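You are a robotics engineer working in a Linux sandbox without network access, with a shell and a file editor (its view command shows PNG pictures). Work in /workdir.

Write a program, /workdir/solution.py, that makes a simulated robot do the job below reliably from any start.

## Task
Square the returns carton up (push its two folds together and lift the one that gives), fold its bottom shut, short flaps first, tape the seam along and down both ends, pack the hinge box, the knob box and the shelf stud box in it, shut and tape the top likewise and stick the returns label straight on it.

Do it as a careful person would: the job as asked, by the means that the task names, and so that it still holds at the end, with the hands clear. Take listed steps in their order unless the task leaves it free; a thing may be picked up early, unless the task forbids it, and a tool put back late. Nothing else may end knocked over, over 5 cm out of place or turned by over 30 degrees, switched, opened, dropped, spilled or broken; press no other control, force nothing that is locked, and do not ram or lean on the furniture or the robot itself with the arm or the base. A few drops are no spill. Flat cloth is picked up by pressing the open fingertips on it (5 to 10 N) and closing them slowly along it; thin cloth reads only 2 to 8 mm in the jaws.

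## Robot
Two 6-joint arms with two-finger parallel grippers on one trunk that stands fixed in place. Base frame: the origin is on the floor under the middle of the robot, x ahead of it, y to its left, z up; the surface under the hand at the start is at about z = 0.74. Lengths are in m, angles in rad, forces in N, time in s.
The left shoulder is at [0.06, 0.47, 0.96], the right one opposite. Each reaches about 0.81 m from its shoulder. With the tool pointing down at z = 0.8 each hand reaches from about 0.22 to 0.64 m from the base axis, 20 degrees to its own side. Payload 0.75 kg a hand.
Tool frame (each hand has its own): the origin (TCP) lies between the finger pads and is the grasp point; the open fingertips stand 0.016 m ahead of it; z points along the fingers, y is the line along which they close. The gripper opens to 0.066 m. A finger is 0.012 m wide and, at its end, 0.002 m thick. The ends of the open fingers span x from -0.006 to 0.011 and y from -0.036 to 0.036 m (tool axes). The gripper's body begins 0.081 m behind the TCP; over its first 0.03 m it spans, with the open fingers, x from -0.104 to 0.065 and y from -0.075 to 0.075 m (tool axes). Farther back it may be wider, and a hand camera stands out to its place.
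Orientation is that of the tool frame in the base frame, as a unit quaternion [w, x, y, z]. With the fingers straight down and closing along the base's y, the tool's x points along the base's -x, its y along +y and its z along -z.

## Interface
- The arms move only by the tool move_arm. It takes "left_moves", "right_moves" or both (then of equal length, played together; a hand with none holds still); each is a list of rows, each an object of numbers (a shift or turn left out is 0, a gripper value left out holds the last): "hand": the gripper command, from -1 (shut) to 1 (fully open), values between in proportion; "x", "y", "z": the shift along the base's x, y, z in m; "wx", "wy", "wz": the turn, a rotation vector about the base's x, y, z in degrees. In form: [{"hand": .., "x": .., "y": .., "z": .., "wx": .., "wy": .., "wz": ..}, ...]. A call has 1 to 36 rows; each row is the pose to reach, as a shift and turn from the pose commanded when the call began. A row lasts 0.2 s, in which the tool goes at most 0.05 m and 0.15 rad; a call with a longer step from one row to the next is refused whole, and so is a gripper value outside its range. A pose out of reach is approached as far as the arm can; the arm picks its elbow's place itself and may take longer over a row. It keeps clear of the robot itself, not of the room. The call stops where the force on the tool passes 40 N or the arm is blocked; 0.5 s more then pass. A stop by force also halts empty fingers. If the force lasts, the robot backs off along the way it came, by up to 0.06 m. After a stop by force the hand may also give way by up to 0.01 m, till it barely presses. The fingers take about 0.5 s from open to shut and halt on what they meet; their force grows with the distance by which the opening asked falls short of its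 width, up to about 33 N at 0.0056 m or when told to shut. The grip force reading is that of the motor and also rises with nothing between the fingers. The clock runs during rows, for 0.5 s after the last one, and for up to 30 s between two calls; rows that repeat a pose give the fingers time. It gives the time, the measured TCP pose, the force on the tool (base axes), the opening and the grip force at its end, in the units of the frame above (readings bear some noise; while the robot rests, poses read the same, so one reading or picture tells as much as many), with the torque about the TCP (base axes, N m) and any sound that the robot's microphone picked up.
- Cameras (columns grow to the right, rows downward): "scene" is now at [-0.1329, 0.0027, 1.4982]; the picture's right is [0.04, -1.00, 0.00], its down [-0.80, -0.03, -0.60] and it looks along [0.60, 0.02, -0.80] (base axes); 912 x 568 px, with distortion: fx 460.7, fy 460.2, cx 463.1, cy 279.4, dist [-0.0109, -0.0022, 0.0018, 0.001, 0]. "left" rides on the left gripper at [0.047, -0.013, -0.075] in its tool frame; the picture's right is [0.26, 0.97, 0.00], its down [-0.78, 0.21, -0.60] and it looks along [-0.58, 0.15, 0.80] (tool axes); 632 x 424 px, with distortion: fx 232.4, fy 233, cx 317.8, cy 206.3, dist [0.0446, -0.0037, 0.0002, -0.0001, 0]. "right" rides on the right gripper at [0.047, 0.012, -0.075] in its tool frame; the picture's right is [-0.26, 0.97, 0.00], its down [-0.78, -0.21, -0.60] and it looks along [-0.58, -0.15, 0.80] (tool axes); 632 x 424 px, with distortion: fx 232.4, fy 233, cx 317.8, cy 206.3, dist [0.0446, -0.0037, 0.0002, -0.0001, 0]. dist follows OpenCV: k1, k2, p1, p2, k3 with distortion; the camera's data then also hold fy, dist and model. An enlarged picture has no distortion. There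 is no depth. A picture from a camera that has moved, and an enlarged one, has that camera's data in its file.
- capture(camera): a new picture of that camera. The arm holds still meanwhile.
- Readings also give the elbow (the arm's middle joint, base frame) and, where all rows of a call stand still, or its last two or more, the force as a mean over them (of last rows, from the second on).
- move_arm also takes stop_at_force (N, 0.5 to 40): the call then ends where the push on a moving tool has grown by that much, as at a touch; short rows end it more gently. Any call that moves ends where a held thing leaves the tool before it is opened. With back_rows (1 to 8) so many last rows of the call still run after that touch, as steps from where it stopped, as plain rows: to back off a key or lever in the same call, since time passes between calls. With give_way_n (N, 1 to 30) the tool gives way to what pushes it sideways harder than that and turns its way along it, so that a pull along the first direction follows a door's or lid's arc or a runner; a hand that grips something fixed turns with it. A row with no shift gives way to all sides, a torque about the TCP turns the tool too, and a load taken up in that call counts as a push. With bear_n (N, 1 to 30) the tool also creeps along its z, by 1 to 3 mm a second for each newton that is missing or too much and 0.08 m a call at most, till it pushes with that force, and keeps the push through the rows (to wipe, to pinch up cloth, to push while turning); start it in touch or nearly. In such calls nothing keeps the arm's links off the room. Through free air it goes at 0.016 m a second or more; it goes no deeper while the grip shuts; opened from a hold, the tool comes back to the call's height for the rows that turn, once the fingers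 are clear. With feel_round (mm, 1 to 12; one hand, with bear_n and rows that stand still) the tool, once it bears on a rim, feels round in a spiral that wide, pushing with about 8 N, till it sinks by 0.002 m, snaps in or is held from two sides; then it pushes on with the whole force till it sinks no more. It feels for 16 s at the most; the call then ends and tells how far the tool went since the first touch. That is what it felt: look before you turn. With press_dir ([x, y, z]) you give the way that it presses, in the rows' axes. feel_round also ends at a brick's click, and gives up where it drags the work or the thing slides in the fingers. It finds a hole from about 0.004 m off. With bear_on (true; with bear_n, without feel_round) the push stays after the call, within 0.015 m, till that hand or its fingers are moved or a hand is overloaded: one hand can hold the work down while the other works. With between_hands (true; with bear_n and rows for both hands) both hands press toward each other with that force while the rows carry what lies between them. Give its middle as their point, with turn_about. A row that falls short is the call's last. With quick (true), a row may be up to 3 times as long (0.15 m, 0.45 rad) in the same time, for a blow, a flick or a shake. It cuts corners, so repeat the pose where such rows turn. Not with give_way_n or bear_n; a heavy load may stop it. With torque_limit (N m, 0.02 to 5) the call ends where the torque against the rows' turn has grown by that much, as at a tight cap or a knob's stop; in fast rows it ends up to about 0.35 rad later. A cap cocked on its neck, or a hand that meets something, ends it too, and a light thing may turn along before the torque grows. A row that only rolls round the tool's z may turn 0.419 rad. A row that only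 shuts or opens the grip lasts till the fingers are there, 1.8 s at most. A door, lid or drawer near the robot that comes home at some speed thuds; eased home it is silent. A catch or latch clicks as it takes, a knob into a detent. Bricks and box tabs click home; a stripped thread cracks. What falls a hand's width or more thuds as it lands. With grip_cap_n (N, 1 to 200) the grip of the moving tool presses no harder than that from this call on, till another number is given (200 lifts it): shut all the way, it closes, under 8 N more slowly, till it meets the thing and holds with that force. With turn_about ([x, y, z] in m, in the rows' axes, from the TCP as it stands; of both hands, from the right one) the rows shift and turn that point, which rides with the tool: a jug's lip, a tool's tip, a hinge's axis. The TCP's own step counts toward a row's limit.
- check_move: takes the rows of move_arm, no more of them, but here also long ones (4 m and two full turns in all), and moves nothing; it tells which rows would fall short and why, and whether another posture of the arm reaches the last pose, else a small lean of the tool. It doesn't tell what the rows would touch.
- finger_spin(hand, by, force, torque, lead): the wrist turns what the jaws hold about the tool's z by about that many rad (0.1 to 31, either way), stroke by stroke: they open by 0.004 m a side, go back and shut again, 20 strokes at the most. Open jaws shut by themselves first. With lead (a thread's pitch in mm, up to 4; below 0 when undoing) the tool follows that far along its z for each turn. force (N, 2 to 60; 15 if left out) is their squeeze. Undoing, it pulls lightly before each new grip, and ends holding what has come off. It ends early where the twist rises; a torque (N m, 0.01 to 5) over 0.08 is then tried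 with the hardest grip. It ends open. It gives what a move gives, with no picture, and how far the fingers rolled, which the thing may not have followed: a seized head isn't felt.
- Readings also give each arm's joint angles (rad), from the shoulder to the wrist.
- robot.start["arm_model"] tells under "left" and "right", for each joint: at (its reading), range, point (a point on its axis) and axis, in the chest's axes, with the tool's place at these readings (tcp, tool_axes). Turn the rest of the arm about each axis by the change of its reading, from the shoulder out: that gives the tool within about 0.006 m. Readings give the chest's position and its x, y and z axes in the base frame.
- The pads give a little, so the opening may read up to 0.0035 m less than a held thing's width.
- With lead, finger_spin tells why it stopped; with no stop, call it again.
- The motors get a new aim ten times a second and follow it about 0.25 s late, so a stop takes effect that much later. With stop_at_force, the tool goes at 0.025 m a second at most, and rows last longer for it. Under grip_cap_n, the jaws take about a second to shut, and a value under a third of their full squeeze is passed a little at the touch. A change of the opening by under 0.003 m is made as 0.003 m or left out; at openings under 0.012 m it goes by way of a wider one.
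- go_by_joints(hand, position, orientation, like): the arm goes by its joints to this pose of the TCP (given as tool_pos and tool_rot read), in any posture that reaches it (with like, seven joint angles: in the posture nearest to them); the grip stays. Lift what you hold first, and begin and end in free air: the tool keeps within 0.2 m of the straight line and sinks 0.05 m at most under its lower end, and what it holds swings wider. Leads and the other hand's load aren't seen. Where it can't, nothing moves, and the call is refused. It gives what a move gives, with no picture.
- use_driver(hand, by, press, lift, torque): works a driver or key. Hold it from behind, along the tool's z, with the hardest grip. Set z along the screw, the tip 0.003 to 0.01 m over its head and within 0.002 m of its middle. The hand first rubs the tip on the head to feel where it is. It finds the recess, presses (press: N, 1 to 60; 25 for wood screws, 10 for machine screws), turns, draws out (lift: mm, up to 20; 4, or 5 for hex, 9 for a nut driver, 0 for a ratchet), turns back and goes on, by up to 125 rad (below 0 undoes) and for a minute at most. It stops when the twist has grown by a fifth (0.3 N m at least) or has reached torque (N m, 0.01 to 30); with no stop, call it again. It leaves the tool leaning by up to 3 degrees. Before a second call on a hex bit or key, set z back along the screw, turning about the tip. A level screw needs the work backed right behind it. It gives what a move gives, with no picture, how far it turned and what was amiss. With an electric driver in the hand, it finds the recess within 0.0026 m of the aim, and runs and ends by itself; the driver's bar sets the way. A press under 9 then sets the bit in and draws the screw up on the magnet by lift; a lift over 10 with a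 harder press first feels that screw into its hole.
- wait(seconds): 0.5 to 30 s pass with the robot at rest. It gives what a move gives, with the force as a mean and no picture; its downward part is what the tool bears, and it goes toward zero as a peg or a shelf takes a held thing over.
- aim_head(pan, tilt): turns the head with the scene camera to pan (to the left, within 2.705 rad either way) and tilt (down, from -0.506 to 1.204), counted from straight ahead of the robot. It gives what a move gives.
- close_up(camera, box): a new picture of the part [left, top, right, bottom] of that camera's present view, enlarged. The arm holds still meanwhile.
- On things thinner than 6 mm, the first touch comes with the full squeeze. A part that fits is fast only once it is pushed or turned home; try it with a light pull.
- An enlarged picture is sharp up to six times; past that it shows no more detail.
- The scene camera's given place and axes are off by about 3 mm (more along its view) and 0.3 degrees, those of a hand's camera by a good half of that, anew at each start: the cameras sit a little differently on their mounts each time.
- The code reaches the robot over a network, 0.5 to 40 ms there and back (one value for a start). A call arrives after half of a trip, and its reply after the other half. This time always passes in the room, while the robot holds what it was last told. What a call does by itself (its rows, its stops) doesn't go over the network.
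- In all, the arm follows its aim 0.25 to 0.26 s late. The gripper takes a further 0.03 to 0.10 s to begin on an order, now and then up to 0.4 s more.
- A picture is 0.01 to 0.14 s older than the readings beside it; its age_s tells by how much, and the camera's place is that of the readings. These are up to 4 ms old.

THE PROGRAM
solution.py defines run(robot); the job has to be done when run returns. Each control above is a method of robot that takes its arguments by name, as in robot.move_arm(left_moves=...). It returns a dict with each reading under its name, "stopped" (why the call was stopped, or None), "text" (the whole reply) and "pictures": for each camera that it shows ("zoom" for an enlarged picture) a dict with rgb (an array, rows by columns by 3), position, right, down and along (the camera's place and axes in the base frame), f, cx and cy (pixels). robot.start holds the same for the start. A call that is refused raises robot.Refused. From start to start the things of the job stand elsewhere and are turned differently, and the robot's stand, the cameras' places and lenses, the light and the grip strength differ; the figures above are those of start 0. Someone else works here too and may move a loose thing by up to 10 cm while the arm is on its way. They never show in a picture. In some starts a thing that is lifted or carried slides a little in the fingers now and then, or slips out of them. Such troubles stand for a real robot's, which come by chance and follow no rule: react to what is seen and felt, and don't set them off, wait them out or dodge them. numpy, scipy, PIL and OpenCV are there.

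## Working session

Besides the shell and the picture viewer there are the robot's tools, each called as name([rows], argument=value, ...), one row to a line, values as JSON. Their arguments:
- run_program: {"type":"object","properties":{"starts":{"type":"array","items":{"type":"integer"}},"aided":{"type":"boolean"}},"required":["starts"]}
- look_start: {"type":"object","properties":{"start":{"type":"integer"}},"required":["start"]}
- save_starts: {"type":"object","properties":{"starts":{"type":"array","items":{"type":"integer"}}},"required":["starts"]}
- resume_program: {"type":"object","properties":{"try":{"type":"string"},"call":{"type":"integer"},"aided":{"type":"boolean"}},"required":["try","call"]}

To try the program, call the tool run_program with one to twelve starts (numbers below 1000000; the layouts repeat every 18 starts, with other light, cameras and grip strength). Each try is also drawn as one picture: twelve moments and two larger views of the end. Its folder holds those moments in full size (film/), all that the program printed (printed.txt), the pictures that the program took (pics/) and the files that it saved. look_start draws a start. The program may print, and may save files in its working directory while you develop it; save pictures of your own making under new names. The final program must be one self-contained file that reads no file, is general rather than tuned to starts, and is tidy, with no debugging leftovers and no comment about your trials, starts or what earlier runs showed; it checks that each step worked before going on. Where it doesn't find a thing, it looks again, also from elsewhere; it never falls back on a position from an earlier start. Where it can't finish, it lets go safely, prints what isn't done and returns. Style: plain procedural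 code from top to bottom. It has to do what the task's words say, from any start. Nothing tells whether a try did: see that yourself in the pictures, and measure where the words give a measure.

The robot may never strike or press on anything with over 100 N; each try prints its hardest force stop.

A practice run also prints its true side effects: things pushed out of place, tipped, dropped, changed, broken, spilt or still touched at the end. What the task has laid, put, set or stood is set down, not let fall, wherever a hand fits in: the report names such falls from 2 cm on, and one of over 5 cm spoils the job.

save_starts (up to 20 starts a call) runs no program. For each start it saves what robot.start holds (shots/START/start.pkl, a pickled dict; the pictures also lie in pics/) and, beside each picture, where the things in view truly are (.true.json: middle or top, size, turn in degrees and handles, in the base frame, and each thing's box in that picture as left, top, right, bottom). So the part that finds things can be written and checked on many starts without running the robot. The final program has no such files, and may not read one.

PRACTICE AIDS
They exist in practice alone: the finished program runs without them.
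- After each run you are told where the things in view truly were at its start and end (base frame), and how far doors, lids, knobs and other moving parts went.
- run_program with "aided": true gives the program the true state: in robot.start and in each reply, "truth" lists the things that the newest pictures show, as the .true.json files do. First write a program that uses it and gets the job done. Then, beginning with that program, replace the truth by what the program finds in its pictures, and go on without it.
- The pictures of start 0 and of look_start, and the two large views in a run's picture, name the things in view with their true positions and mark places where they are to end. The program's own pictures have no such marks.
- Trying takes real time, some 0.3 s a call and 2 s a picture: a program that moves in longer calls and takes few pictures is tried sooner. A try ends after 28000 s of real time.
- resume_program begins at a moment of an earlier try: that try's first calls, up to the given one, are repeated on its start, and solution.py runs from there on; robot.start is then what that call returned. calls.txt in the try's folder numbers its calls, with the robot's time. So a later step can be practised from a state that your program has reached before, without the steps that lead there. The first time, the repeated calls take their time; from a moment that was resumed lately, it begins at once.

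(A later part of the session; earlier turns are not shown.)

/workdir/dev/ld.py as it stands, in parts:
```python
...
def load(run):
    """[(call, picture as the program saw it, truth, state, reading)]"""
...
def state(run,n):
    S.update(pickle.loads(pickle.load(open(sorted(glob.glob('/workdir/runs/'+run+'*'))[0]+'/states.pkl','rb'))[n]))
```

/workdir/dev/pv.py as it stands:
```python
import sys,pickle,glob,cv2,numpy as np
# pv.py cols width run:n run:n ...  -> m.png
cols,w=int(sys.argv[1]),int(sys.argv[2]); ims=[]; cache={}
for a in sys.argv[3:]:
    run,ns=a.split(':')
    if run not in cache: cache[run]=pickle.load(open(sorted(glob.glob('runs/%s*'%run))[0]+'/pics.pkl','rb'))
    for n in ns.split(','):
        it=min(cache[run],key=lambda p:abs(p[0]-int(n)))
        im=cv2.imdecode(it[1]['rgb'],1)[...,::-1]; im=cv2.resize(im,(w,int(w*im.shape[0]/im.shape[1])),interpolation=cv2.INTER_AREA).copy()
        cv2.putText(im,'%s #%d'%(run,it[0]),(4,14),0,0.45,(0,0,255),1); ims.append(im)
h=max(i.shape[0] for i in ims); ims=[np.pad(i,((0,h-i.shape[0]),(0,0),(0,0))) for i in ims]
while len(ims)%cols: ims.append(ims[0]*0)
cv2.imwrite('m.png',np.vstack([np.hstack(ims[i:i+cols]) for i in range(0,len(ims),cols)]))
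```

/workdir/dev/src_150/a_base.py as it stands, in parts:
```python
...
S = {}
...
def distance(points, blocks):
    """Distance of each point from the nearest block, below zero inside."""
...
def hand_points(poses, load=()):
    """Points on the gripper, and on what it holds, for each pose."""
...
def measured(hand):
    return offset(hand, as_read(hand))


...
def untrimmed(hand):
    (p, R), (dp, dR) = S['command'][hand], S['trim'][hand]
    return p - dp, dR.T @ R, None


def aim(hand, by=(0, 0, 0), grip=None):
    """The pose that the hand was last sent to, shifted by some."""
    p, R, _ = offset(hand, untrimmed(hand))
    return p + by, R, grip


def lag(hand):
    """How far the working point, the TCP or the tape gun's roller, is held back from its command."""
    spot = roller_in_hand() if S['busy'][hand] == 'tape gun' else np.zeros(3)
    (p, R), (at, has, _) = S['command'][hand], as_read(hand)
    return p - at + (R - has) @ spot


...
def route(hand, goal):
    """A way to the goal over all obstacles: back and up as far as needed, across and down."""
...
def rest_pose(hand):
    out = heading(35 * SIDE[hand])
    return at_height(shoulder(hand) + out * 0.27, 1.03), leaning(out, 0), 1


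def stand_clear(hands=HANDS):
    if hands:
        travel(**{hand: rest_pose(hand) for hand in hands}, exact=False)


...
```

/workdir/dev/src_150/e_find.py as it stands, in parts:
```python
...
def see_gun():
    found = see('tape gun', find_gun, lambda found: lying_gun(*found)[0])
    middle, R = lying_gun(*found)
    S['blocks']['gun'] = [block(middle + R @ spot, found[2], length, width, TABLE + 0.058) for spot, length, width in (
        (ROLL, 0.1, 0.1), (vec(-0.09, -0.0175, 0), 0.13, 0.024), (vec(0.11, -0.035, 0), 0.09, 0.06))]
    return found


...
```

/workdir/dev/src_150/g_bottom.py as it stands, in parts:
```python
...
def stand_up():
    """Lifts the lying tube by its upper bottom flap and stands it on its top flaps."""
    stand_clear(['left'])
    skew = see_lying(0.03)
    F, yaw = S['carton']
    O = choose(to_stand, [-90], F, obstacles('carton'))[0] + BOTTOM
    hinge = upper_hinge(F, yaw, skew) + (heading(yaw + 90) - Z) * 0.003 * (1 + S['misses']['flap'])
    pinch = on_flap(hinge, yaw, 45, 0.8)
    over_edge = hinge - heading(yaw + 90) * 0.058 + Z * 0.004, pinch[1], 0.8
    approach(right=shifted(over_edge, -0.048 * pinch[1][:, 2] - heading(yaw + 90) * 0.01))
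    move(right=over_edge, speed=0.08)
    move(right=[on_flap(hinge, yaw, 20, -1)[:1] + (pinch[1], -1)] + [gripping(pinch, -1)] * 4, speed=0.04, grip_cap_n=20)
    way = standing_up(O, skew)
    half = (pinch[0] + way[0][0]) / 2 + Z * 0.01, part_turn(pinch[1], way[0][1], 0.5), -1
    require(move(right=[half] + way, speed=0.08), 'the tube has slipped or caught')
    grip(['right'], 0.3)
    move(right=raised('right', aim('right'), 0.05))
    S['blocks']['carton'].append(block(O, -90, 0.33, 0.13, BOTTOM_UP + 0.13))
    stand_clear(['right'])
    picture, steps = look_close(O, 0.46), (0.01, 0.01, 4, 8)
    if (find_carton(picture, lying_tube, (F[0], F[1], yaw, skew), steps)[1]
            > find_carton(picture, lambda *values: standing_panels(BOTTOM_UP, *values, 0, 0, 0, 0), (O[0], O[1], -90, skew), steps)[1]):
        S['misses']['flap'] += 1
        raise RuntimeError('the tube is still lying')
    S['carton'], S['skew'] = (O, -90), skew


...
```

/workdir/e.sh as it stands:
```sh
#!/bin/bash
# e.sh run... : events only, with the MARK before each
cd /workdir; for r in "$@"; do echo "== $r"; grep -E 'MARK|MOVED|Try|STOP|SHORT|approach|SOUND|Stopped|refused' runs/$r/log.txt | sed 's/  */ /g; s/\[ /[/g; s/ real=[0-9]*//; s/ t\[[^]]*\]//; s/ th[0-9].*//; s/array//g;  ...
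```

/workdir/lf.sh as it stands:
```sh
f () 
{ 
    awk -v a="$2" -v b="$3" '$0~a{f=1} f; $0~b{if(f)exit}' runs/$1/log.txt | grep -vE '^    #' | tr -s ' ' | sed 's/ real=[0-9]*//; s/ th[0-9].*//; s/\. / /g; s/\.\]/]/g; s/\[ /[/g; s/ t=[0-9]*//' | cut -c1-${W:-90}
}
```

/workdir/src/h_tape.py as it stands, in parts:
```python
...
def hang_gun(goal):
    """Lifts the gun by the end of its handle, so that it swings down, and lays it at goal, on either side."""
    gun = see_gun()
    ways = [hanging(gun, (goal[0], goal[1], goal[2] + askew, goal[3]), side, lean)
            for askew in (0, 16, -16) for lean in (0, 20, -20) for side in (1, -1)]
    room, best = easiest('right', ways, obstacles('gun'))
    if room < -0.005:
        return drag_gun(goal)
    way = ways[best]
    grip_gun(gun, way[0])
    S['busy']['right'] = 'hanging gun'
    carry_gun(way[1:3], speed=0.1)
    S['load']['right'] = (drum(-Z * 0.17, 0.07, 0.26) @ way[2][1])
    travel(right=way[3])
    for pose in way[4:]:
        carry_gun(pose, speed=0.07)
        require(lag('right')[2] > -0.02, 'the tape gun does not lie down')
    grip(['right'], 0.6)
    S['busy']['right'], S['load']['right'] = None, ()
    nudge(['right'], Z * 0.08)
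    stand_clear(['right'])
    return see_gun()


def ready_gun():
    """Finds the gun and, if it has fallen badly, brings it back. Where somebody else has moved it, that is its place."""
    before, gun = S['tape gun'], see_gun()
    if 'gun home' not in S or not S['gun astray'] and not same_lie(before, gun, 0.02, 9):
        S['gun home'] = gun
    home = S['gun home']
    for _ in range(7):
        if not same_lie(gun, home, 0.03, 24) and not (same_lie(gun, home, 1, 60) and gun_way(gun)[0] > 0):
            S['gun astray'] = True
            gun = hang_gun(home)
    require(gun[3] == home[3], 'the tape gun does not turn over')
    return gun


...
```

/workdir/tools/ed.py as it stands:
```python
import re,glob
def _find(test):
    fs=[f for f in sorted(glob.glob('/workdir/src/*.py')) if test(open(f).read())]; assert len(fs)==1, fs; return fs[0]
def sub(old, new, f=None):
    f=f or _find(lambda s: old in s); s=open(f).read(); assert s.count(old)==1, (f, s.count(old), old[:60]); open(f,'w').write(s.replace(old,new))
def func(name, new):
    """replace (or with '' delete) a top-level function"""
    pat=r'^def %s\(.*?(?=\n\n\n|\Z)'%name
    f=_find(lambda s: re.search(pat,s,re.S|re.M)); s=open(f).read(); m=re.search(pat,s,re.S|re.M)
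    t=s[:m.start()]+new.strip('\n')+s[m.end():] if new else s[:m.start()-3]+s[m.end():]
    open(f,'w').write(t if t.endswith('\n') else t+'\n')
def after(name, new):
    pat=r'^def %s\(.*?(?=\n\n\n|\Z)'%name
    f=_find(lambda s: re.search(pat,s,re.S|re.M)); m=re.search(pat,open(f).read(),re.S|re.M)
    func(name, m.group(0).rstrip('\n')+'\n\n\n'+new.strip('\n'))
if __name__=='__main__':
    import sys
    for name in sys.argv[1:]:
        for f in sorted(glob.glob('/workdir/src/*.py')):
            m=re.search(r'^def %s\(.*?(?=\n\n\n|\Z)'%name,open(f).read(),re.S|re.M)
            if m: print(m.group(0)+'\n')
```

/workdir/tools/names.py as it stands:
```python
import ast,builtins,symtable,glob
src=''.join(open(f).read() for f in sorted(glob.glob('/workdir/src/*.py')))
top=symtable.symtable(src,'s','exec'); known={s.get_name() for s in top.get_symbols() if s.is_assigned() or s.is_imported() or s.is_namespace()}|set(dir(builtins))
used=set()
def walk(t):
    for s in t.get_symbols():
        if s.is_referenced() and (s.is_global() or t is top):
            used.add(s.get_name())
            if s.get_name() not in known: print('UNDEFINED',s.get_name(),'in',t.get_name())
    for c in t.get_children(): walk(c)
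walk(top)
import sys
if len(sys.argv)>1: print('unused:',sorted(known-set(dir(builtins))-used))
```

```bash
cd /workdir && PYTHONPATH=tools python3 - <<'P'
from ed import *
sub("(F[0], F[1], yaw, skew), steps)[1]\n","(F[0], F[1], yaw, skew), steps)[1] + 0.03\n")
sub("""    before, gun = S['tape gun'], see_gun()
""","""    stand_clear(['right'])
    before, gun = S['tape gun'], see_gun()
""")
P
grep -n "^BOXES\|^PACKING\|^NEAT" -A2 src/*.py | cut -c1-190; grep -h "inside [hks]" runs/1[345]*/log.txt | grep "k\[" | tail -40;  python3 tools/ed.py find_box box_inside; cat b.sh
```

```text
src/b_vision.py:5:BOXES = {'hinge box': ('green', 0.1, 0.052, 0.038), 'knob box': ('yellow', 0.08, 0.045, 0.038),
src/b_vision.py-6-         'shelf stud box': ('red', 0.065, 0.042, 0.028)}
src/b_vision.py-7-# Where each goes in the carton, along its seam and over its floor, so that the short flaps can swing past them.
src/b_vision.py:8:PACKING = (('shelf stud box', -0.052, 0.004), ('hinge box', 0.014, 0), ('knob box', 0.003, 0.036))
src/b_vision.py:9:NEAT_GRASPS = ((0, 16, 0), (180, 16, 0))
src/b_vision.py-10-LABEL_LONG, LABEL_WIDE, LABEL_HEIGHT = 0.114, 0.076, TABLE + 0.075
src/b_vision.py-11-
   inside h[17 -8 25] 1 t5 k[  9 -10  62] 2 t5 s[-57  -8  21] 1 t0
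   inside h[16 -7 25] 1 t5 k[ 4 -8 62] 1 t5 s[-56 -10  21] 2 t0
   inside h[19 -3 25] 0 t5 k[ 8 -8 62] 1 t5
   inside h[18 -9 25] 0 t5 k[ 6 -4 62] 2 t5 s[-58  -4  21] 2 t0
   inside h[18 -5 25] 3 t5 k[ 12 -11  62] 4 t5 s[-52  -6  21] 3 t0
   inside h[17 -9 25] 1 t5 k[ 7 -8 62] 2 t5 s[-53  -6  21] 2 t0
   inside h[14 -1 25] 1 t4 k[ 3 -7 62] 1 t4 s[-58  -5  21] 1 t0
   inside h[19 -9 25] 0 t5 k[ 6 -3 62] 1 t5 s[-51  -6  21] 2 t0
   inside h[19  1 25] 1 t5 k[ 7 -3 62] 1 t5 s[-50  -3  21] -0 t0
   inside h[ 14 -13  25] -0 t4 k[ 6 -5 62] -1 t4 s[-56  -7  21] 1 t0
   inside h[19 -4 25] 0 t5 k[ 8 -5 62] 0 t5 s[-53  -4  21] 0 t0
   inside h[19 -8 25] -1 t5 k[12 -6 62] 1 t5 s[-48  -7  21] 1 t0
   inside h[16 -8 25] 0 t5 k[ 4 -6 62] 1 t5 s[-55  -2  21] 1 t0
   inside h[18 -2 25] 3 t5 k[ 9 -8 62] 2 t5 s[-52  -7  21] 3 t0
   inside h[18 -5 25] 2 t5 k[ 8 -7 62] 2 t5 s[-56  -4  21] 2 t0
   inside h[16 -7 25] -0 t4 k[ 4 -6 62] 0 t4 s[-55  -6  21] 2 t0
   inside h[19 -1 25] 3 t5 k[  8 -11  62] 2 t5 s[-50  -7  21] 2 t0
   inside h[ 14 -10  25] 0 t4 k[ 3 -7 62] 1 t4 s[-57 -10  21] 2 t0
   inside h[21 -7 25] 2 t5 k[ 8 -9 62] 3 t5 s[-52  -9  21] 2 t0
   inside h[ 18 -10  25] 0 t5 k[ 8 -8 62] 0 t5 s[-57 -10  21] 0 t0
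   inside h[18 -4 25] 2 t5 k[ 6 -7 62] 1 t5 s[-54  -8  21] 2 t0
   inside h[ 20 -13  25] 0 t5 k[  5 -13  62] 0 t5 s[-56  -6  21] 1 t0
   inside h[17 -9 25] 1 t5 k[ 8 -6 62] 2 t5 s[-52  -8  21] 0 t0
   inside h[19 -4 25] 2 t5 k[ 8 -2 62] 0 t5 s[-51  -6  21] 0 t0
   inside h[16 -6 25] 0 t5 k[ 9 -6 62] 0 t5 s[-52  -6  21] 1 t0
   inside h[17  1 25] 0 t5 k[ 6 -2 62] 0 t5 s[-50  -5  21] 1 t0
   inside h[17 -6 25] -0 t5 k[ 8 -8 62] 2 t5 s[-51 -11  21] 3 t0
   inside h[19  0 25] 2 t5 k[ 6 -5 62] 3 t5 s[-50  -7  21] 1 t0
   inside h[ 14 -10  25] -1 t4 k[ 1 -4 62] 1 t4 s[-58  -8  21] 2 t0
   inside h[17 -6 25] 2 t5 k[ 9 -6 62] 2 t5 s[-50  -6  21] 3 t0
   inside h[17 -6 25] 0 t5 k[ 9 -5 62] 2 t5 s[-50  -7  21] 3 t0
   inside h[16 -9 25] 1 t5 k[  7 -10  62] 2 t5 s[-56 -11  21] 2 t0
   inside h[21 -8 25] -0 t5 k[11 -9 62] 1 t5 s[-51  -7  21] -0 t0
   inside h[ 20 -14  25] 0 t5 k[10 -4 62] 1 t5 s[-51  -6  21] 1 t0
   inside h[20 -7 25] 3 t5 k[11 -9 62] 3 t5 s[-55  -2  21] 3 t0
   inside h[  9 -17  23] 1 t0 k[14 -9 61] 2 t0 s[-51  -8  21] 3 t0
   inside h[16 -8 25] -1 t5 k[ 7 -7 62] 0 t5 s[-52  -4  21] 1 t0
   inside h[20 -2 25] -1 t5 k[ 8 -7 62] -0 t5 s[-49  -3  21] 1 t0
   inside h[22 -4 25] 2 t5 k[ 9 -4 62] 3 t5 s[-51  -1  21] 3 t0
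   inside h[19 -9 25] 0 t5 k[ 8 -7 62] 1 t5 s[-52  -8  21] 0 t0
def find_box(picture, name):
    size = vec(*BOXES[name][1:])
    return find_cuboid(picture, box_masks(picture, name), picture['dark'], size, TABLE + size[2] / 2)

def box_inside(picture, name, O, yaw):
    """How much of a box's top shows inside the open carton."""
    grid = np.stack(np.meshgrid(np.arange(-0.11, 0.11, 0.002), np.arange(-0.075, 0.075, 0.002), 0), -1)[:, :, 0]
    colour, length, width, _ = BOXES[name]
    return sample(picture, picture[colour], O + grid @ turn(Z, yaw).T).sum() * 0.002 ** 2 / (length * width)

#!/bin/bash
# b.sh [-r rundir call] 'plan code'  : dev build (src + harness);  b.sh final : the real program
cd /workdir
if [ "$1" = "final" ]; then cat src/*.py > solution.py; python3 -m py_compile solution.py && echo built final; exit; fi
python3 - "$@" <<'P'
import sys,pickle,base64,zlib,glob
a=sys.argv[1:]; B=0; ST=[]
while a and a[0]=='-r':
    st=pickle.load(open(sorted(glob.glob('runs/%s*'%a[1]))[0]+'/states.pkl','rb'))[int(a[2])]; d=pickle.loads(st); r=d['reading']
    d.setdefault('misses',{'flap':0,'label':0}); st=pickle.dumps(d)
    if 'drawings' not in d:
        d['drawings']=pickle.load(open('dev/drawings.pkl','rb'))[int(a[1].split('start')[1])]; st=pickle.dumps(d)
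    ST.append((int(a[2]),[float(v) for v in list(r['left_tool_pos'])+list(r['right_tool_pos'])+[r['t']/1000]],base64.b64encode(zlib.compress(st)).decode())); a=a[3:]
trace='get_bearings hang_gun shift_box drag_flat push_folds stand_up make_square lay_short_flaps sink_short_flaps arrange fold_short fold_long take_gun put_gun_back tape_seam turn_over spread_flaps pack_box take_label stick_label'
src=''.join(open(f).read() for f in sorted(glob.glob('src/*.py')))
open('solution.py','w').write(src+'\n_BASE = %d; _STATE = %r; _PLAN = %r; _TRACE = %r\n'%(B,ST,a[0] if a else '',trace)+open('dev/harness.py').read())
P
python3 -c "exec(open('solution.py').read())" && python3 tools/names.py && echo built
```

```bash
cd /workdir && sed -n '1137,1155p;1172,1197p' runs/150_start45/calls.txt | tr '\n' ';'; ./b.sh -r 150_start45 1155 'V["verbose"]=1; V["keep"]=1
def rep(r,*a,**k):
    t=T.get("knob box"); O,yaw=S["carton"]
    if t and S["busy"]["left"]: print("      knob",np.round((vec(*t["centre"])-at_height(O,TABLE))@turn(Z,yaw)*1000),t["yaw"],t.get("tilt"),"tcp",np.round((measured("left")[0]-at_height(O,TABLE))@turn(Z,yaw)*1000),cs()[-40:])
_after("move",rep)
try: pack_box("knob box",0.003,0.036)
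finally: peek(); look("left")'
```

```text
1137 1248.4 s close_up;1138 1251.8 s move_arm;1139 1252.5 s move_arm;1140 1255.4 s move_arm;1141 1256.1 s move_arm;1142 1257.2 s move_arm;1143 1258.1 s move_arm;1144 1259.0 s move_arm;1145 1260.2 s move_arm;1146 1261.0 s move_arm;1147 1261.7 s move_arm;1148 1262.4 s move_arm;1149 1263.1 s move_arm;1150 1263.8 s move_arm;1151 1264.5 s move_arm;1152 1266.4 s move_arm;1153 1267.7 s move_arm;1154 1267.7 s capture;1155 1270.3 s move_arm;1172 1286.3 s close_up;1173 1291.9 s move_arm;1174 1292.6 s move_arm;1175 1295.5 s move_arm;1176 1296.3 s move_arm;1177 1297.0 s move_arm;1178 1297.9 s move_arm;1179 1298.8 s move_arm;1180 1299.5 s move_arm;1181 1300.2 s move_arm;1182 1300.9 s move_arm;1183 1301.6 s move_arm;1184 1303.6 s wait;1185 1305.3 s move_arm;1186 1311.5 s move_arm;1187 1312.5 s move_arm;1188 1313.2 s move_arm;1189 1313.9 s move_arm;1190 1314.6 s move_arm;1191 1315.3 s move_arm;1192 1317.0 s move_arm;1193 1318.5 s move_arm;1194 1319.6 s move_arm;1195 1320.7 s move_arm;1196 1324.8 s move_arm;1197 1324.8 s close_up;built
```

resume_program(try="150_start45", call=1155, aided=true)

```text
start 45: the program ran to its end; ended at 1301 s after 31 calls; force stops 0; side effects: rt knobs is still touched; picture: runs/151_start45/film.png
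truly, at the start (base frame, m): returns carton middle [0.306, -0.247, 0.742], turned -90.0 degrees; hinge box middle [0.245, 0.158, 0.759], turned -104.0 degrees; returns carton inside top [0.262, -0.247, 0.818], turned -90.0 degrees; knob box middle [0.239, -0.03, 0.759], turned 106.0 degrees; shelf stud box middle [0.402, -0.079, 0.754], turned -24.0 degrees; returns label middle [0.365, 0.119, 0.815], turned -54.0 degrees; leaflet middle [0.609, -0.269, 0.873], turned -92.0 degrees; returns carton back top flap middle [0.395, -0.397, 0.751], turned to 0.0 degrees (shut 90.0, open 0.0); returns carton front top flap middle [0.395, -0.247, 0.742], turned to 0.0 degrees (shut 90.0, open 0.0); returns carton left top flap middle [0.391, -0.212, 0.748], turned to 0.0 degrees (shut 90.0, open 0.0); returns carton back wall middle [0.306, -0.397, 0.751], turned to 178.0 degrees (shut 90.0, open 0.0); label feeder middle [0.386, 0.134, 0.777], turned -54.0 degrees; returns carton left wall middle [0.307, -0.212, 0.748], turned to 2.0 degrees (shut 90.0, open 0.0); returns carton back bottom flap middle [0.217, -0.397, 0.751], turned to 0.0 degrees (shut 90.0, open 0.0); returns carton front bottom flap middle [0.218, -0.247, 0.742], turned to 0.0 degrees (shut 90.0, open 0.0); returns carton left bottom flap middle [0.222, -0.212, 0.748], turned to 0.0 degrees (shut 90.0, open 0.0)
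truly, at the end (base frame, m): returns carton middle [0.364, -0.124, 0.792], turned -171.0 degrees; hinge box middle [0.367, -0.042, 0.764], turned -80.0 degrees; returns carton inside top [0.352, -0.048, 0.748], turned -171.0 degrees; knob box middle [0.358, -0.061, 0.822], turned -169.0 degrees; shelf stud box middle [0.301, -0.061, 0.761], turned 100.0 degrees; returns label middle [0.384, 0.214, 0.815], turned -23.0 degrees; returns carton front top flap middle [0.369, -0.159, 0.859], turned to -64.9 degrees (shut 90.0, open 0.0); returns carton front bottom flap middle [0.358, -0.087, 0.742], turned to 90.0 degrees (shut 90.0, open 0.0); returns carton back wall middle [0.334, 0.026, 0.792], turned to 92.6 degrees (shut 90.0, open 0.0); returns carton back bottom flap middle [0.34, -0.011, 0.742], turned to 90.0 degrees (shut 90.0, open 0.0); returns carton left bottom flap middle [0.422, -0.039, 0.745], turned to 89.6 degrees (shut 90.0, open 0.0); returns carton left wall middle [0.459, -0.032, 0.792], turned to 87.4 degrees (shut 90.0, open 0.0); returns carton left top flap middle [0.46, -0.032, 0.877], turned to -1.1 degrees (shut 90.0, open 0.0); returns carton right bottom flap middle [0.276, -0.058, 0.745], turned to 89.7 degrees (shut 90.0, open 0.0); returns carton right wall middle [0.238, -0.066, 0.792], turned to 87.4 degrees (shut 90.0, open 0.0); returns carton back top flap middle [0.329, 0.06, 0.86], turned to -63.1 degrees (shut 90.0, open 0.0)
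truly, parts that move: returns carton back top flap turns from 90 (shut) to 0 (open) degrees: 0 at the start, -114.3 to 5.8 on the way, -63.1 at the end; returns carton front top flap turns from 90 (shut) to 0 (open) degrees: 0 at the start, -117.2 to 11.5 on the way, -64.9 at the end; returns carton left top flap turns from 90 (shut) to 0 (open) degrees: 0 at the start, -1.4 to 0 on the way, -1.1 at the end; returns carton back wall turns from 90 (shut) to 0 (open) degrees: 178 at the start, 45 to 178 on the way, 92.6 at the end; returns carton left wall turns from 90 (shut) to 0 (open) degrees: 2 at the start, 2 to 135 on the way, 87.4 at the end; returns carton back bottom flap turns from 90 (shut) to 0 (open) degrees: 0 at the start, -10.7 to 90.4 on the way, 90 at the end; returns carton front bottom flap turns from 90 (shut) to 0 (open) degrees: 0 at the start, -0.8 to 90.3 on the way, 90 at the end; returns carton left bottom flap turns from 90 (shut) to 0 (open) degrees: 0 at the start, -9.2 to 149.5 on the way, 89.6 at the end
    raise RuntimeError(trouble)
RuntimeError: the knob box has landed on something
```

```bash
cd /workdir && cut -c1-130 runs/151_start45/log.txt | sed 's/ r\[.*//' | head -50; python3 dev/pv.py 3 520 151_start45:1156,1159,1160,1162,1163,1184 2>&1 | tail -3
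```

```text
   knob box #1156 [0.539 0.349] 79 err [3. 1.] -0.5
    #1158 l[0.542 0.362 0.821] lag[-3 -3 10] F[ 4 -2 -2] o66
    #1159 l[0.541 0.361 0.83 ] lag[-3 -2 10] F[ 6 -2 -1] o66
    #1161 l[0.537 0.362 0.817] lag[-6 -7  3] F[2 0 0] o66
    #1162 l[0.533 0.356 0.814] lag[-4 -5 -1] F[-3  1  1] o66
    #1163 l[0.532 0.357 0.809] lag[-2 -3  0] F[-5  2  1] o66
    #1165 l[0.534 0.355 0.804] lag[-4 -2 -2] F[-1  0  0] o66
    #1166 l[0.535 0.356 0.796] lag[-5  0 -3] F[1 0 2] o66
    #1167 l[0.535 0.357 0.787] lag[-5  0 -3] F[1 0 2] o66
    #1168 l[0.535 0.357 0.779] lag[-5  0 -3] F[ 1 -1  1] o66
    #1169 l[0.534 0.358 0.771] lag[-4  0 -4] F[0 0 1] o66
    #1170 l[0.533 0.359 0.769] lag[-4 -1 -2] F[ 3 -3  6] o44
    #1171 l[0.526 0.361 0.802] lag[ 4 -3 16] F[-1  0 -4] o44
      knob [238. 365.  51.] 81.0 2 tcp [238. 375.  62.]  th87.4 bb=90 bt=-63 fb=90 ft=-65 lb=90 
   took knob box [ 0 16  0] #1171 l[0.526 0.361 0.802] lag[ 4 -3 16] F[-1  0 -4] o44
      box-tip [12. -4. -9.] 2
   carton #1172 [ 0.35  -0.045] 9.9 [-63. -57.  -2.   3.] m0.97 err [2. 4.] 0.9  th87.4 fb=90 ft=-65 lb=90 rb=90 
    #1174 l[0.319 0.138 0.951] lag[-8 -6  8] F[ 2 -2 -3] o44
      knob [  4. 187. 191.] -87.0 87 tcp [  0. 185. 211.] .  1.] th87.4 bt=-63 fb=90 ft=-65 lb=90 
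    #1175 l[ 0.354 -0.058  0.867] lag[-7 -6  2] F[ 0 -1  0] o44
      knob [  5. -13. 108.] -101.0 87 tcp [  1. -14. 127.]  th87.4 bb=90 bt=-63 fb=90 ft=-65 lb=90 
    #1176 l[ 0.351 -0.057  0.857] lag[-4 -9  7] F[-3  5 -1] o44
      knob [  3. -11.  97.] -83.0 87 tcp [ -1. -13. 117.]  th87.4 bb=90 bt=-63 fb=90 ft=-65 lb=90 
    #1177 l[ 0.353 -0.061  0.862] lag[-2 -7  7] F[-3  6 -1] o44
      knob [  4. -15. 102.] -82.0 87 tcp [ -0. -17. 122.]  th87.4 bb=90 bt=-63 fb=90 ft=-65 lb=90 
    #1178 l[ 0.357 -0.064  0.846] lag[-5 -4  2] F[0 0 0] o44
      knob [  7. -19.  86.] -85.0 88 tcp [  3. -20. 106.] 4 bb=90 bt=-63 fb=90 ft=-65 lb=90 rb=90 
    #1179 l[ 0.356 -0.063  0.844] lag[-5  0 -2] F[ 0 -3  7] o44
      knob [  6. -19.  84.] -110.0 89 tcp [  3. -20. 104.] 4 bb=90 bt=-63 fb=90 ft=-65 lb=90 rb=90 
    #1180 l[ 0.356 -0.062  0.843] lag[-5  3 -5] F[ 2 -6  7] o44
      knob [  7. -18.  84.] -173.0 90 tcp [  2. -18. 103.] 4 bb=90 bt=-63 fb=90 ft=-65 lb=90 rb=90 
    #1181 l[ 0.355 -0.063  0.841] lag[ -4   3 -13] F[-2 -1 14] o44
      knob [  6. -18.  83.] -165.0 90 tcp [  1. -19. 101.] 4 bb=90 bt=-63 fb=90 ft=-65 lb=90 rb=90 
    #1182 l[ 0.354 -0.063  0.839] lag[ -2   7 -23] F[-4  2 16] o45
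      knob [  5. -18.  82.] -168.0 90 tcp [  0. -19.  99.] ] th87.4 bb=90 fb=90 ft=-65 lb=90 rb=90 
    #1183 l[ 0.354 -0.063  0.833] lag[  0  11 -27] F[-4  2 17] o45
      knob [  5. -18.  82.] -169.0 90 tcp [  0. -19.  93.] 4 bb=90 bt=-63 fb=90 ft=-65 lb=90 rb=90 
  File "solution.py", line 2289, in pack_box
    set_down('left', in_carton(O, yaw, along, above))
    ~~~~~~~~^^^^^^^^^^^^^^^^^^^^^^^^^^^^^^^^^^^^^^^^^
  File "solution.py", line 1556, in set_down
    require(measured(hand)[0][2] < pose[0][2] + 0.014, 'the %s has landed on something' % name)
    ~~~~~~~^^^^^^^^^^^^^^^^^^^^^^^^^^^^^^^^^^^^^^^^^^^^^^^^^^^^^^^^^^^^^^^^^^^^^^^^^^^^^^^^^^^^
  File "solution.py", line 207, in require
    raise RuntimeError(trouble)
RuntimeError: the knob box has landed on something

   at error #1185 l[ 0.354 -0.063  0.833] lag[  0  11 -27] F[-4  2 17] o45
MARK 1185 error t=1301 real=31 O[ 0.349 -0.049  0.792] y-171.0 t[-0. -0.  1.] th87.4 bb=90 bt=-63 fb=90 ft=-65 lb=90 rb=90 
```

View /workdir/m.png

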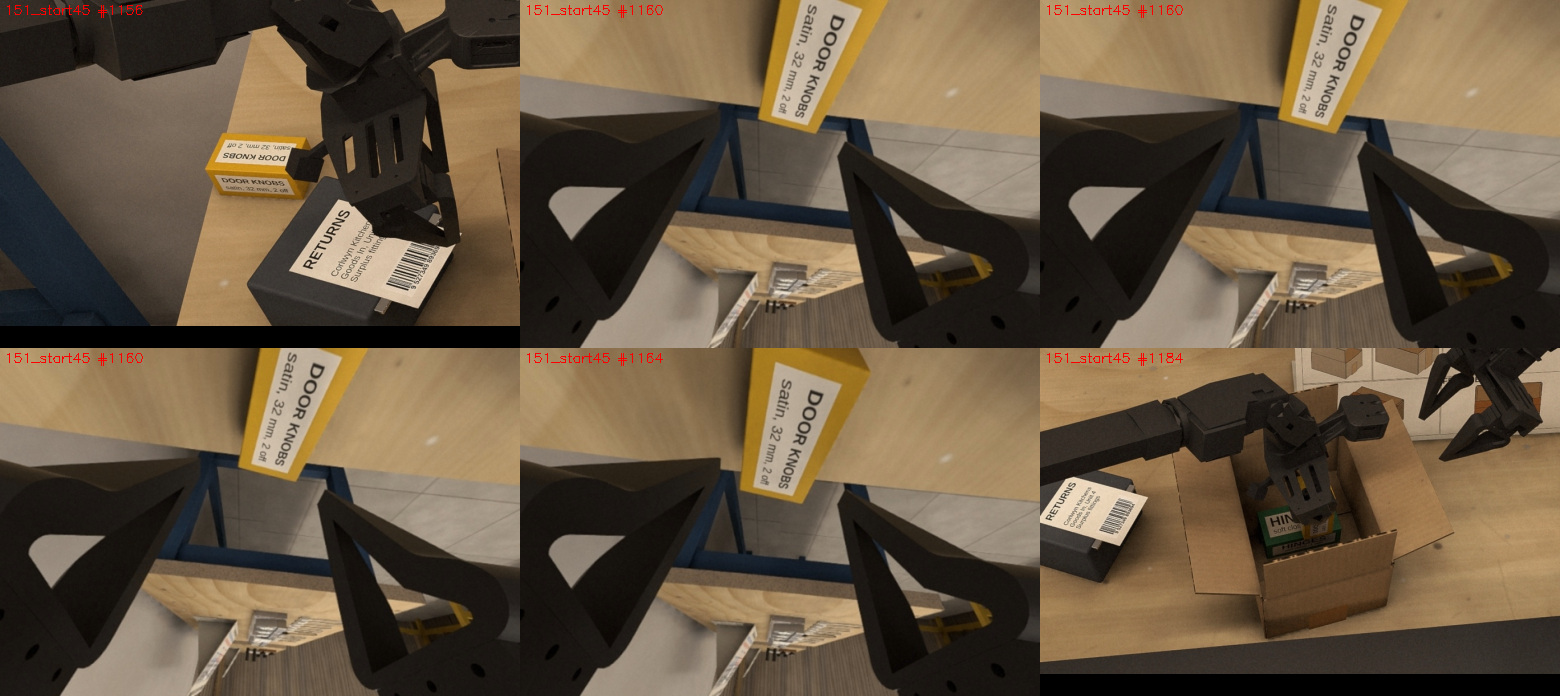

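```bash
cd /workdir && . ./lf.sh; W=130 f 150_start45 'MARK.*get_bearings' 'MARK.*make_square' | grep -v "box-tip\|took" | tail -42; python3 dev/pv.py 3 520 150_start45:273,320,386,440,442,450 2>&1 | tail -3; python3 tools/ed.py find_table on_table
```

```text
 carton #177 [0.307 -0.325] -89.7 [] m0.96 err [1 -3] 0.3
 choose to_square [0.38 -0.26] -90 6
 carton #180 [0.308 -0.319] -90.0 [] m0.96 err [2 3] 0.0
MARK 198 drag_flat O[0.379 -0.257 0.746] y-90.0 t[1 -0 -0]
 carton #199 [0.376 -0.253] -89.9 [] m0.95 err [-3 4] 0.1
 carton #203 [0.376 -0.252] -90.0 [] m0.95 err [-3 5] 0.0
MARK 222 drag_flat O[0.379 -0.255 0.746] y-88.9 t[1 0 -0]
 carton #223 [0.376 -0.251] -89.1 [] m0.94 err [-3 4] -0.2
 carton #227 [0.376 -0.251] -89.0 [] m0.95 err [-3 4] -0.1
MARK 248 drag_flat O[0.38 -0.256 0.746] y-88.9 t[1 0 -0]
 carton #249 [0.377 -0.257] -88.9 [] m0.94 err [-4 -1] -0.0
 carton #252 [0.376 -0.251] -89.1 [] m0.94 err [-4 5] -0.3
MARK 272 drag_flat O[0.385 -0.257 0.746] y-91.1 t[1 -0 -0]
 carton #273 [0.382 -0.254] -90.9 [] m0.94 err [-3 3] 0.3
 carton #277 [0.382 -0.255] -90.9 [] m0.95 err [-3 2] 0.2
Trying again, because the fingertips have not met the folds
 carton #326 [0.384 -0.148] -91.2 [] m0.96 
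 choose to_square [0.38 -0.26] -90 6
 carton #329 [0.383 -0.143] -91.2 [] m0.94 err [-3 5] -0.1
MARK 348 drag_flat O[0.376 -0.251 0.746] y-90.0 t[1 -0 -0]
 carton #349 [0.373 -0.246] -90.0 [] m0.92 err [-3 5] 0.0
 carton #352 [0.373 -0.246] -90.0 [] m0.94 err [-3 5] 0.0
MARK 372 drag_flat O[0.381 -0.258 0.746] y-90.0 t[1 -0 -0]
 carton #373 [0.378 -0.253] -89.7 [] m0.94 err [-3 5] 0.3
 carton #377 [0.378 -0.254] -89.8 [] m0.94 err [-3 4] 0.2
MARK 399 drag_flat O[0.383 -0.258 0.746] y-89.4 t[1 0 -0]
 carton #400 [0.379 -0.258] -89.5 [] m0.94 err [-4 0] -0.1
 carton #404 [0.379 -0.257] -89.6 [] m0.95 err [-4 1] -0.2
 carton #440 [0.378 -0.237] -90.3 [49] m0.98 err [-3 -23] -0.3
MARK 440 push_folds O[0.381 -0.214 0.797] y-90.0 t[1 -0 -0]
 MOVED #441 shelf stud box [-1 53 0] -27 hand 0.20
 STOP #441 stopped in row 7 (left hand): the arm was blocked (hand on something outside); the commanded pose is now the measured o
Trying again, because an arm has met something on its way
 carton #449 [0.378 -0.237] -89.9 [47] m0.98 err [-3 -23] 0.1
 choose to_stand [0.36 -0.21] -90 27
 carton #452 [0.378 -0.236] -90.5 [] m0.97 err [-3 -22] -0.5
MARK 459 stand_up O[0.34 -0.18 0.866] y-77.0 t[-0 -0 -1]
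 carton #460 [0.341 -0.183] -76.7 [33 -5 -0 -0 3] m0.98 err [1 -2] 0.3
 choose to_fold_short [0.35 -0.07] -90 14
 carton #464 [0.341 -0.183] -76.7 [] m0.98 err [1 -2] 0.3
 carton #475 [0.352 -0.066] -89.6 [92 1 -0 0 0] m0.98 
MARK 475 make_square 
def find_table(picture):
    """The table's near and left edges, the leaflet on it as blocks, and the leaflet's brown drawings as shapes."""
    xs, ys = np.arange(0.2, 1.1, 0.005), np.arange(-0.95, 0.8, 0.005)
    grid = np.stack(np.meshgrid(xs, ys, TABLE, indexing='ij'), -1)[:, :, 0]
    wood = patches(morph(sample(picture, picture['wood'] | picture['card'], grid) > 0.5, cv2.MORPH_OPEN, 5), 1)
    if not wood:
        return None
    rows, columns = wood[0].any(1), wood[0].any(0)
    near = np.median(xs[wood[0].argmax(0)][columns])
    left = np.median(ys[::-1][wood[0][:, ::-1].argmax(1)][rows])
    paper = (sample(picture, picture['white'], grid) > 0.5) & morph(hull(wood[0]), cv2.MORPH_ERODE, 5)
    blocks, drawings = [], np.zeros((0, 4, 3))
    for sheet in patches(morph(paper, cv2.MORPH_CLOSE, 3), 1):
        sheet = hull(sheet)
        across = np.flatnonzero(sheet.any(0))
        if len(across) > 50:
            inner = across[len(across) // 4:-len(across) // 4]
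            slope, x0 = np.polyfit(ys[inner], xs[sheet.argmax(0)[inner]], 1)
            foot = ys[across][xs[sheet.argmax(0)[across]] < x0 + slope * ys[across] + 0.03]
            yaw = -np.degrees(np.arctan(slope))
            middle = vec(x0 + slope * foot.mean(), foot.mean(), 0)
            blocks = [block(middle + heading(yaw) * (0.1 + back), yaw, 0.2, np.ptp(foot) + 0.02, TABLE + top)
                      for back, top in ((0, 0.06), (0.02, 0.13), (0.045, 0.2), (0.07, 0.27))]
            drawings = (grid[sheet & (sample(picture, picture['card'], grid) > 0.5)][:, None]
                        + 0.006 * vec((1, 1, 0), (1, -1, 0), (-1, 1, 0), (-1, -1, 0)))
    return near, left, blocks, drawings

def on_table(point):
    return S['near edge'] - 0.04 < point[0] < 0.9 and -0.95 < point[1] < S['left edge'] + 0.02
```

View /workdir/m.png

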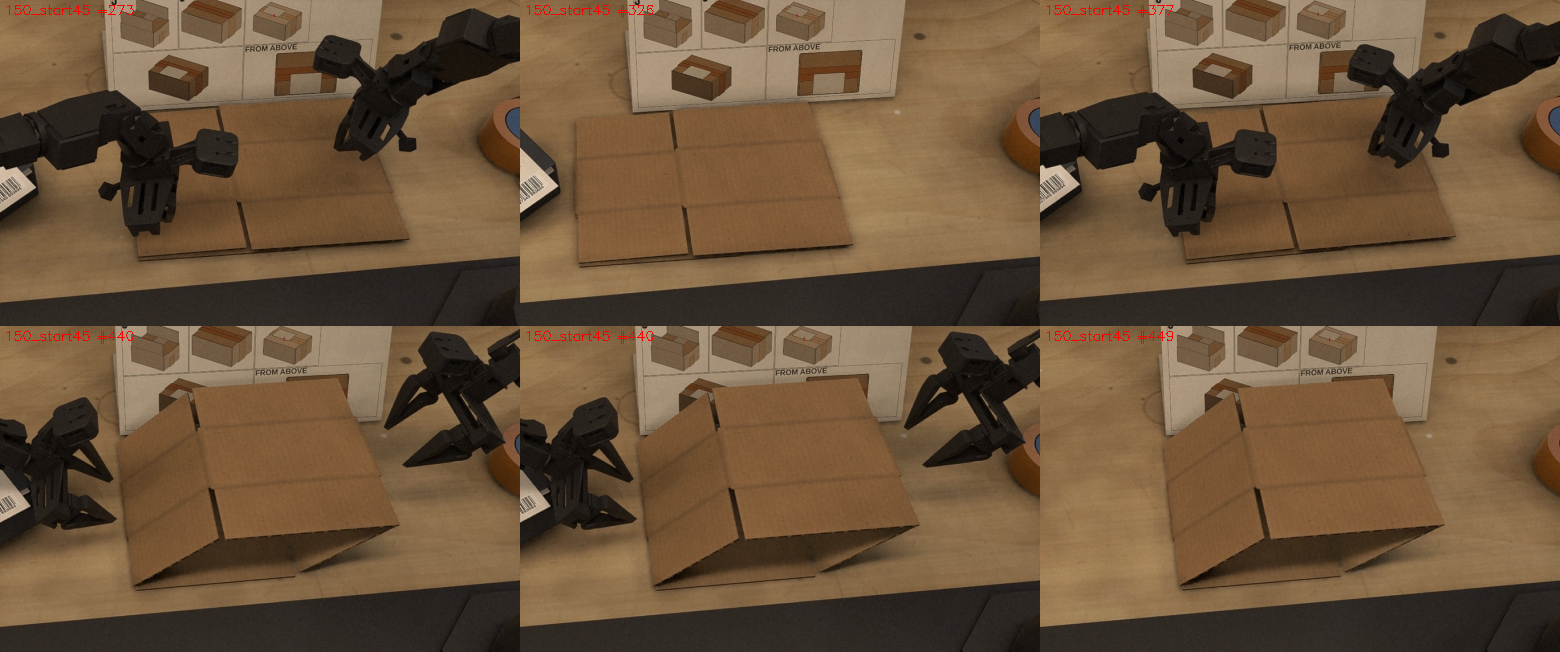

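```bash
cd /workdir && python3 - <<'P'
exec(open('/workdir/dev/ld.py').read())
state('150_start45',440); print(S['blocks']['feeder'])
print('meas',measured('left')[0],'aim',aim('left')[0],'lag',lag('left'),'trim',S['trim']['left'][0], S['reading']['left_joint angles'])
S['trim']['left']=np.zeros(3),np.eye(3)
w=[untrimmed('left')]+route('left',rest_pose('left'))
for p in w: pts=hand_points([p])[0]; d=distance(pts,S['blocks']['feeder']); print(p[0],p[1][:,2].round(2),'feeder %.0f pt %d'%(d.min()*1000,d.argmin()))
for it in load('150_start45'):
    if 400<=it[0]<=452: print(it[0],{k:(v['centre'],v['yaw']) for k,v in it[2].items() if 'feeder' in k}, it[4]['left_tool_pos'])
P
```

```text
[array([ 0.385,  0.134, 36.041,  0.06 ,  0.059,  0.815]), array([ 0.364,  0.119, 36.041,  0.057,  0.038,  0.815])]
meas [ 0.361 -0.023  0.813] aim [ 0.376 -0.012  0.83 ] lag [0.022 0.004 0.019] trim [ 0.007 -0.007  0.002] [0.84, 0.705, 0.0, 1.627, 1.407, 0.539, -1.948]
[ 0.387 -0.018  0.832] [ 0.07 -0.78 -0.63] feeder 12 pt 17
[0.412 0.011 0.852] [ 0.08 -0.78 -0.63] feeder 33 pt 17
[0.434 0.043 0.871] [ 0.09 -0.77 -0.63] feeder 53 pt 5
[0.452 0.078 0.888] [ 0.11 -0.76 -0.64] feeder 67 pt 28
[0.467 0.115 0.904] [ 0.12 -0.74 -0.66] feeder 81 pt 28
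[0.479 0.154 0.918] [ 0.14 -0.72 -0.68] feeder 97 pt 28
[0.486 0.194 0.931] [ 0.16 -0.69 -0.7 ] feeder 112 pt 28
[0.49  0.235 0.942] [ 0.17 -0.66 -0.73] feeder 131 pt 28
[0.49  0.277 0.952] [ 0.18 -0.62 -0.77] feeder 151 pt 28
[0.486 0.319 0.961] [ 0.19 -0.57 -0.8 ] feeder 171 pt 28
[0.477 0.36  0.97 ] [ 0.2  -0.52 -0.83] feeder 196 pt 28
[0.466 0.399 0.977] [ 0.2  -0.46 -0.86] feeder 222 pt 28
[0.452 0.435 0.984] [ 0.2  -0.4  -0.89] feeder 248 pt 28
[0.435 0.469 0.99 ] [ 0.19 -0.35 -0.92] feeder 274 pt 28
[0.417 0.499 0.996] [ 0.18 -0.29 -0.94] feeder 300 pt 28
[0.397 0.526 1.002] [ 0.16 -0.23 -0.96] feeder 325 pt 28
[0.376 0.551 1.007] [ 0.14 -0.18 -0.97] feeder 349 pt 28
[0.353 0.574 1.013] [ 0.11 -0.13 -0.99] feeder 372 pt 28
[0.33  0.593 1.018] [ 0.08 -0.08 -0.99] feeder 395 pt 28
[0.306 0.61  1.024] [ 0.04 -0.04 -1.  ] feeder 417 pt 28
[0.281 0.625 1.03 ] [-0. -0. -1.] feeder 438 pt 28
[0.281 0.625 1.03 ] [ 0.  0. -1.] feeder 438 pt 28
400 {} [0.2997, -0.1208, 0.7902]
404 {'label feeder': ([0.387, 0.136, 0.777], -53.0)} [0.3835, -0.0455, 0.7798]
440 {'label feeder': ([0.382, 0.142, 0.787], -61.0)} [0.3652, -0.0215, 0.8131]
449 {} [0.2936, 0.6277, 1.032]
452 {} [0.2936, 0.6277, 1.032]
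```

```bash
cd /workdir && ./e.sh 150_start63 150_start62 150_start27; . ./lf.sh; W=130 f 150_start63 'MARK 2[0-9][0-9] drag' 'MARK.*push_folds' | tail -22; ./b.sh -r 150_start45 272 'V["verbose"]=1; V["keep"]=1
def place_flat(): see_flat()
def rep(r,*a,**k):
    t=T.get("label feeder"); c=true_carton(); print("      ",t and (t["centre"],t["yaw"]), c and c[0])
_after("move",rep)
peek(0.7)
try: push_folds()
finally: peek(); look("left")'
```

```text
== 150_start63
[297:drag_flat]  STOP #300 row 1 (left hand):  46 N 
TRY the fingertips have not met the folds
== 150_start62
[85:shift_box]  STOP #101 row 3 (left hand): the held thing left the tool
TRY the knob box has slipped
[191:drag_flat] TRY the carton has stayed flat
== 150_start27
[1172:put_gun_back]  SHORT #1183 right (row 1: the arm would meet the robot's body; short by 0.003 m and 0.017 rad)
the robot refused go_by_joints: it found no way there; nothing moved
[1263:take_gun]  SHORT #1310 left (row 26: the arm would meet the robot's body; short by 0.004 m and 0.0 rad)
[1358:put_gun_back]  approach #1410: truly (([0.365, -0.128, 0.792]), (-178.0)) -> (([0.347, -0.123, 0.792]), (179.0)) seen (([0.346, -0.123, 0.792]),
TRY the carton has been moved
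[1445:arrange]  approach #1497: truly (([0.367, -0.128, 0.792]), (0.0)) -> (([0.345, -0.123, 0.792]), (-6.000)) seen (([0.345, -0.122, 0.792]), (
TRY the carton has been moved
 SHORT #1564 right (row 2: the arm would meet the robot's body; short by 0.009 m and 0.035 rad)
the robot refused go_by_joints: it found no way there; nothing moved
MARK 245 drag_flat O[0.38 -0.251 0.746] y-90.0 t[1 -0 -0]
 carton #246 [0.378 -0.252] -89.7 [] m0.92 err [-2 -1] 0.3
 carton #249 [0.377 -0.246] -89.9 [] m0.93 err [-3 5] 0.1
MARK 270 drag_flat O[0.379 -0.248 0.746] y-90.6 t[1 -0 -0]
 carton #271 [0.377 -0.251] -90.2 [] m0.92 err [-2 -3] 0.4
 carton #275 [0.378 -0.245] -90.2 [] m0.92 err [-2 3] 0.4
MARK 297 drag_flat O[0.382 -0.246 0.746] y-90.0 t[1 -0 -0]
 carton #298 [0.379 -0.241] -89.9 [] m0.92 err [-3 5] 0.1
 STOP #300 stopped in row 1 (left hand): the force on the tool passed its limit at 46 N (the readings are from after the stop); th
 carton #301 [0.379 -0.245] -89.9 [] m0.96 err [-3 1] 0.1
Trying again, because the fingertips have not met the folds
 carton #352 [0.38 -0.135] -89.9 [] m0.95 
 choose to_square [0.38 -0.26] -90 6
 carton #356 [0.38 -0.128] -89.9 [] m0.92 err [-2 7] 0.1
MARK 376 drag_flat O[0.379 -0.254 0.746] y-90.0 t[1 -0 -0]
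 carton #377 [0.377 -0.248] -89.9 [] m0.92 err [-2 6] 0.1
 carton #380 [0.377 -0.247] -90.0 [] m0.94 err [-2 7] 0.0
MARK 401 drag_flat O[0.382 -0.256 0.746] y-90.0 t[1 -0 -0]
 carton #402 [0.379 -0.257] -89.6 [] m0.93 err [-3 -1] 0.4
 carton #405 [0.38 -0.255] -89.4 [] m0.96 err [-2 1] 0.6
 carton #441 [0.383 -0.242] -91.0 [48] m0.97 err [-3 -22] 0.1
MARK 441 push_folds O[0.386 -0.221 0.798] y-91.1 t[1 -0 -0]
built
```

resume_program(try="150_start45", call=272, aided=true)

```text
start 45: the program ran to its end; ended at 306 s after 52 calls; force stops 0; side effects: rt label feed is still touched; rt carton right is still touched; rt carton back is still touched; picture: runs/152_start45/film.png
truly, at the start (base frame, m): returns carton middle [0.306, -0.247, 0.742], turned -90.0 degrees; hinge box middle [0.245, 0.158, 0.759], turned -104.0 degrees; returns carton inside top [0.262, -0.247, 0.818], turned -90.0 degrees; knob box middle [0.239, -0.03, 0.759], turned 106.0 degrees; shelf stud box middle [0.402, -0.079, 0.754], turned -24.0 degrees; returns label middle [0.365, 0.119, 0.815], turned -54.0 degrees; leaflet middle [0.609, -0.269, 0.873], turned -92.0 degrees; returns carton back top flap middle [0.395, -0.397, 0.751], turned to 0.0 degrees (shut 90.0, open 0.0); returns carton front top flap middle [0.395, -0.247, 0.742], turned to 0.0 degrees (shut 90.0, open 0.0); returns carton left top flap middle [0.391, -0.212, 0.748], turned to 0.0 degrees (shut 90.0, open 0.0); returns carton back wall middle [0.306, -0.397, 0.751], turned to 178.0 degrees (shut 90.0, open 0.0); label feeder middle [0.386, 0.134, 0.777], turned -54.0 degrees; returns carton left wall middle [0.307, -0.212, 0.748], turned to 2.0 degrees (shut 90.0, open 0.0);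 returns carton back bottom flap middle [0.217, -0.397, 0.751], turned to 0.0 degrees (shut 90.0, open 0.0); returns carton front bottom flap middle [0.218, -0.247, 0.742], turned to 0.0 degrees (shut 90.0, open 0.0); returns carton left bottom flap middle [0.222, -0.212, 0.748], turned to 0.0 degrees (shut 90.0, open 0.0)
truly, at the end (base frame, m): hinge box middle [0.274, 0.3, 0.759], turned -171.0 degrees; returns carton inside top [0.346, -0.078, 0.82], turned -92.0 degrees; knob box middle [0.532, 0.339, 0.759], turned 83.0 degrees; shelf stud box middle [0.414, 0.341, 0.754], turned -149.0 degrees; returns label middle [0.367, 0.12, 0.815], turned -53.0 degrees; returns carton left wall middle [0.392, -0.044, 0.75], turned to 2.0 degrees (shut 90.0, open 0.0); returns carton left top flap middle [0.477, -0.048, 0.75], turned to 0.0 degrees (shut 90.0, open 0.0); returns carton right wall middle [0.383, -0.264, 0.744], turned to 2.0 degrees (shut 90.0, open 0.0); returns carton left bottom flap middle [0.307, -0.041, 0.75], turned to 0.4 degrees (shut 90.0, open 0.0); returns carton front top flap middle [0.479, -0.083, 0.743], turned to 0.0 degrees (shut 90.0, open 0.0); returns carton front bottom flap middle [0.302, -0.076, 0.743], turned to 0.0 degrees (shut 90.0, open 0.0); returns carton right top flap middle [0.468, -0.268, 0.744], turned to 0.0 degrees (shut 90.0, open 0.0); returns carton back wall middle [0.385, -0.229, 0.75], turned to 178.0 degrees (shut 90.0, open 0.0); returns carton right bottom flap middle [0.298, -0.261, 0.744], turned to 0.0 degrees (shut 90.0, open 0.0); returns carton back top flap middle [0.473, -0.233, 0.751], turned to -0.3 degrees (shut 90.0, open 0.0); returns carton back bottom flap middle [0.296, -0.226, 0.75], turned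 to 0.0 degrees (shut 90.0, open 0.0)
truly, parts that move: returns carton back top flap turns from 90 (shut) to 0 (open) degrees: 0 at the start, -0.3 to 0.5 on the way, -0.3 at the end; returns carton front top flap turns from 90 (shut) to 0 (open) degrees: 0 at the start, 0 to 0 on the way, 0 at the end; returns carton left top flap turns from 90 (shut) to 0 (open) degrees: 0 at the start, 0 to 0 on the way, 0 at the end; returns carton back wall turns from 90 (shut) to 0 (open) degrees: 178 at the start, 178 to 178 on the way, 178 at the end; returns carton left wall turns from 90 (shut) to 0 (open) degrees: 2 at the start, 2 to 2 on the way, 2 at the end; returns carton back bottom flap turns from 90 (shut) to 0 (open) degrees: 0 at the start, 0 to 0 on the way, 0 at the end; returns carton front bottom flap turns from 90 (shut) to 0 (open) degrees: 0 at the start, -0.1 to 0 on the way, 0 at the end; returns carton left bottom flap turns from 90 (shut) to 0 (open) degrees: 0 at the start, 0 to 0.5 on the way, 0.4 at the end
    raise RuntimeError('the fingertips have not met the folds')
RuntimeError: the fingertips have not met the folds
```

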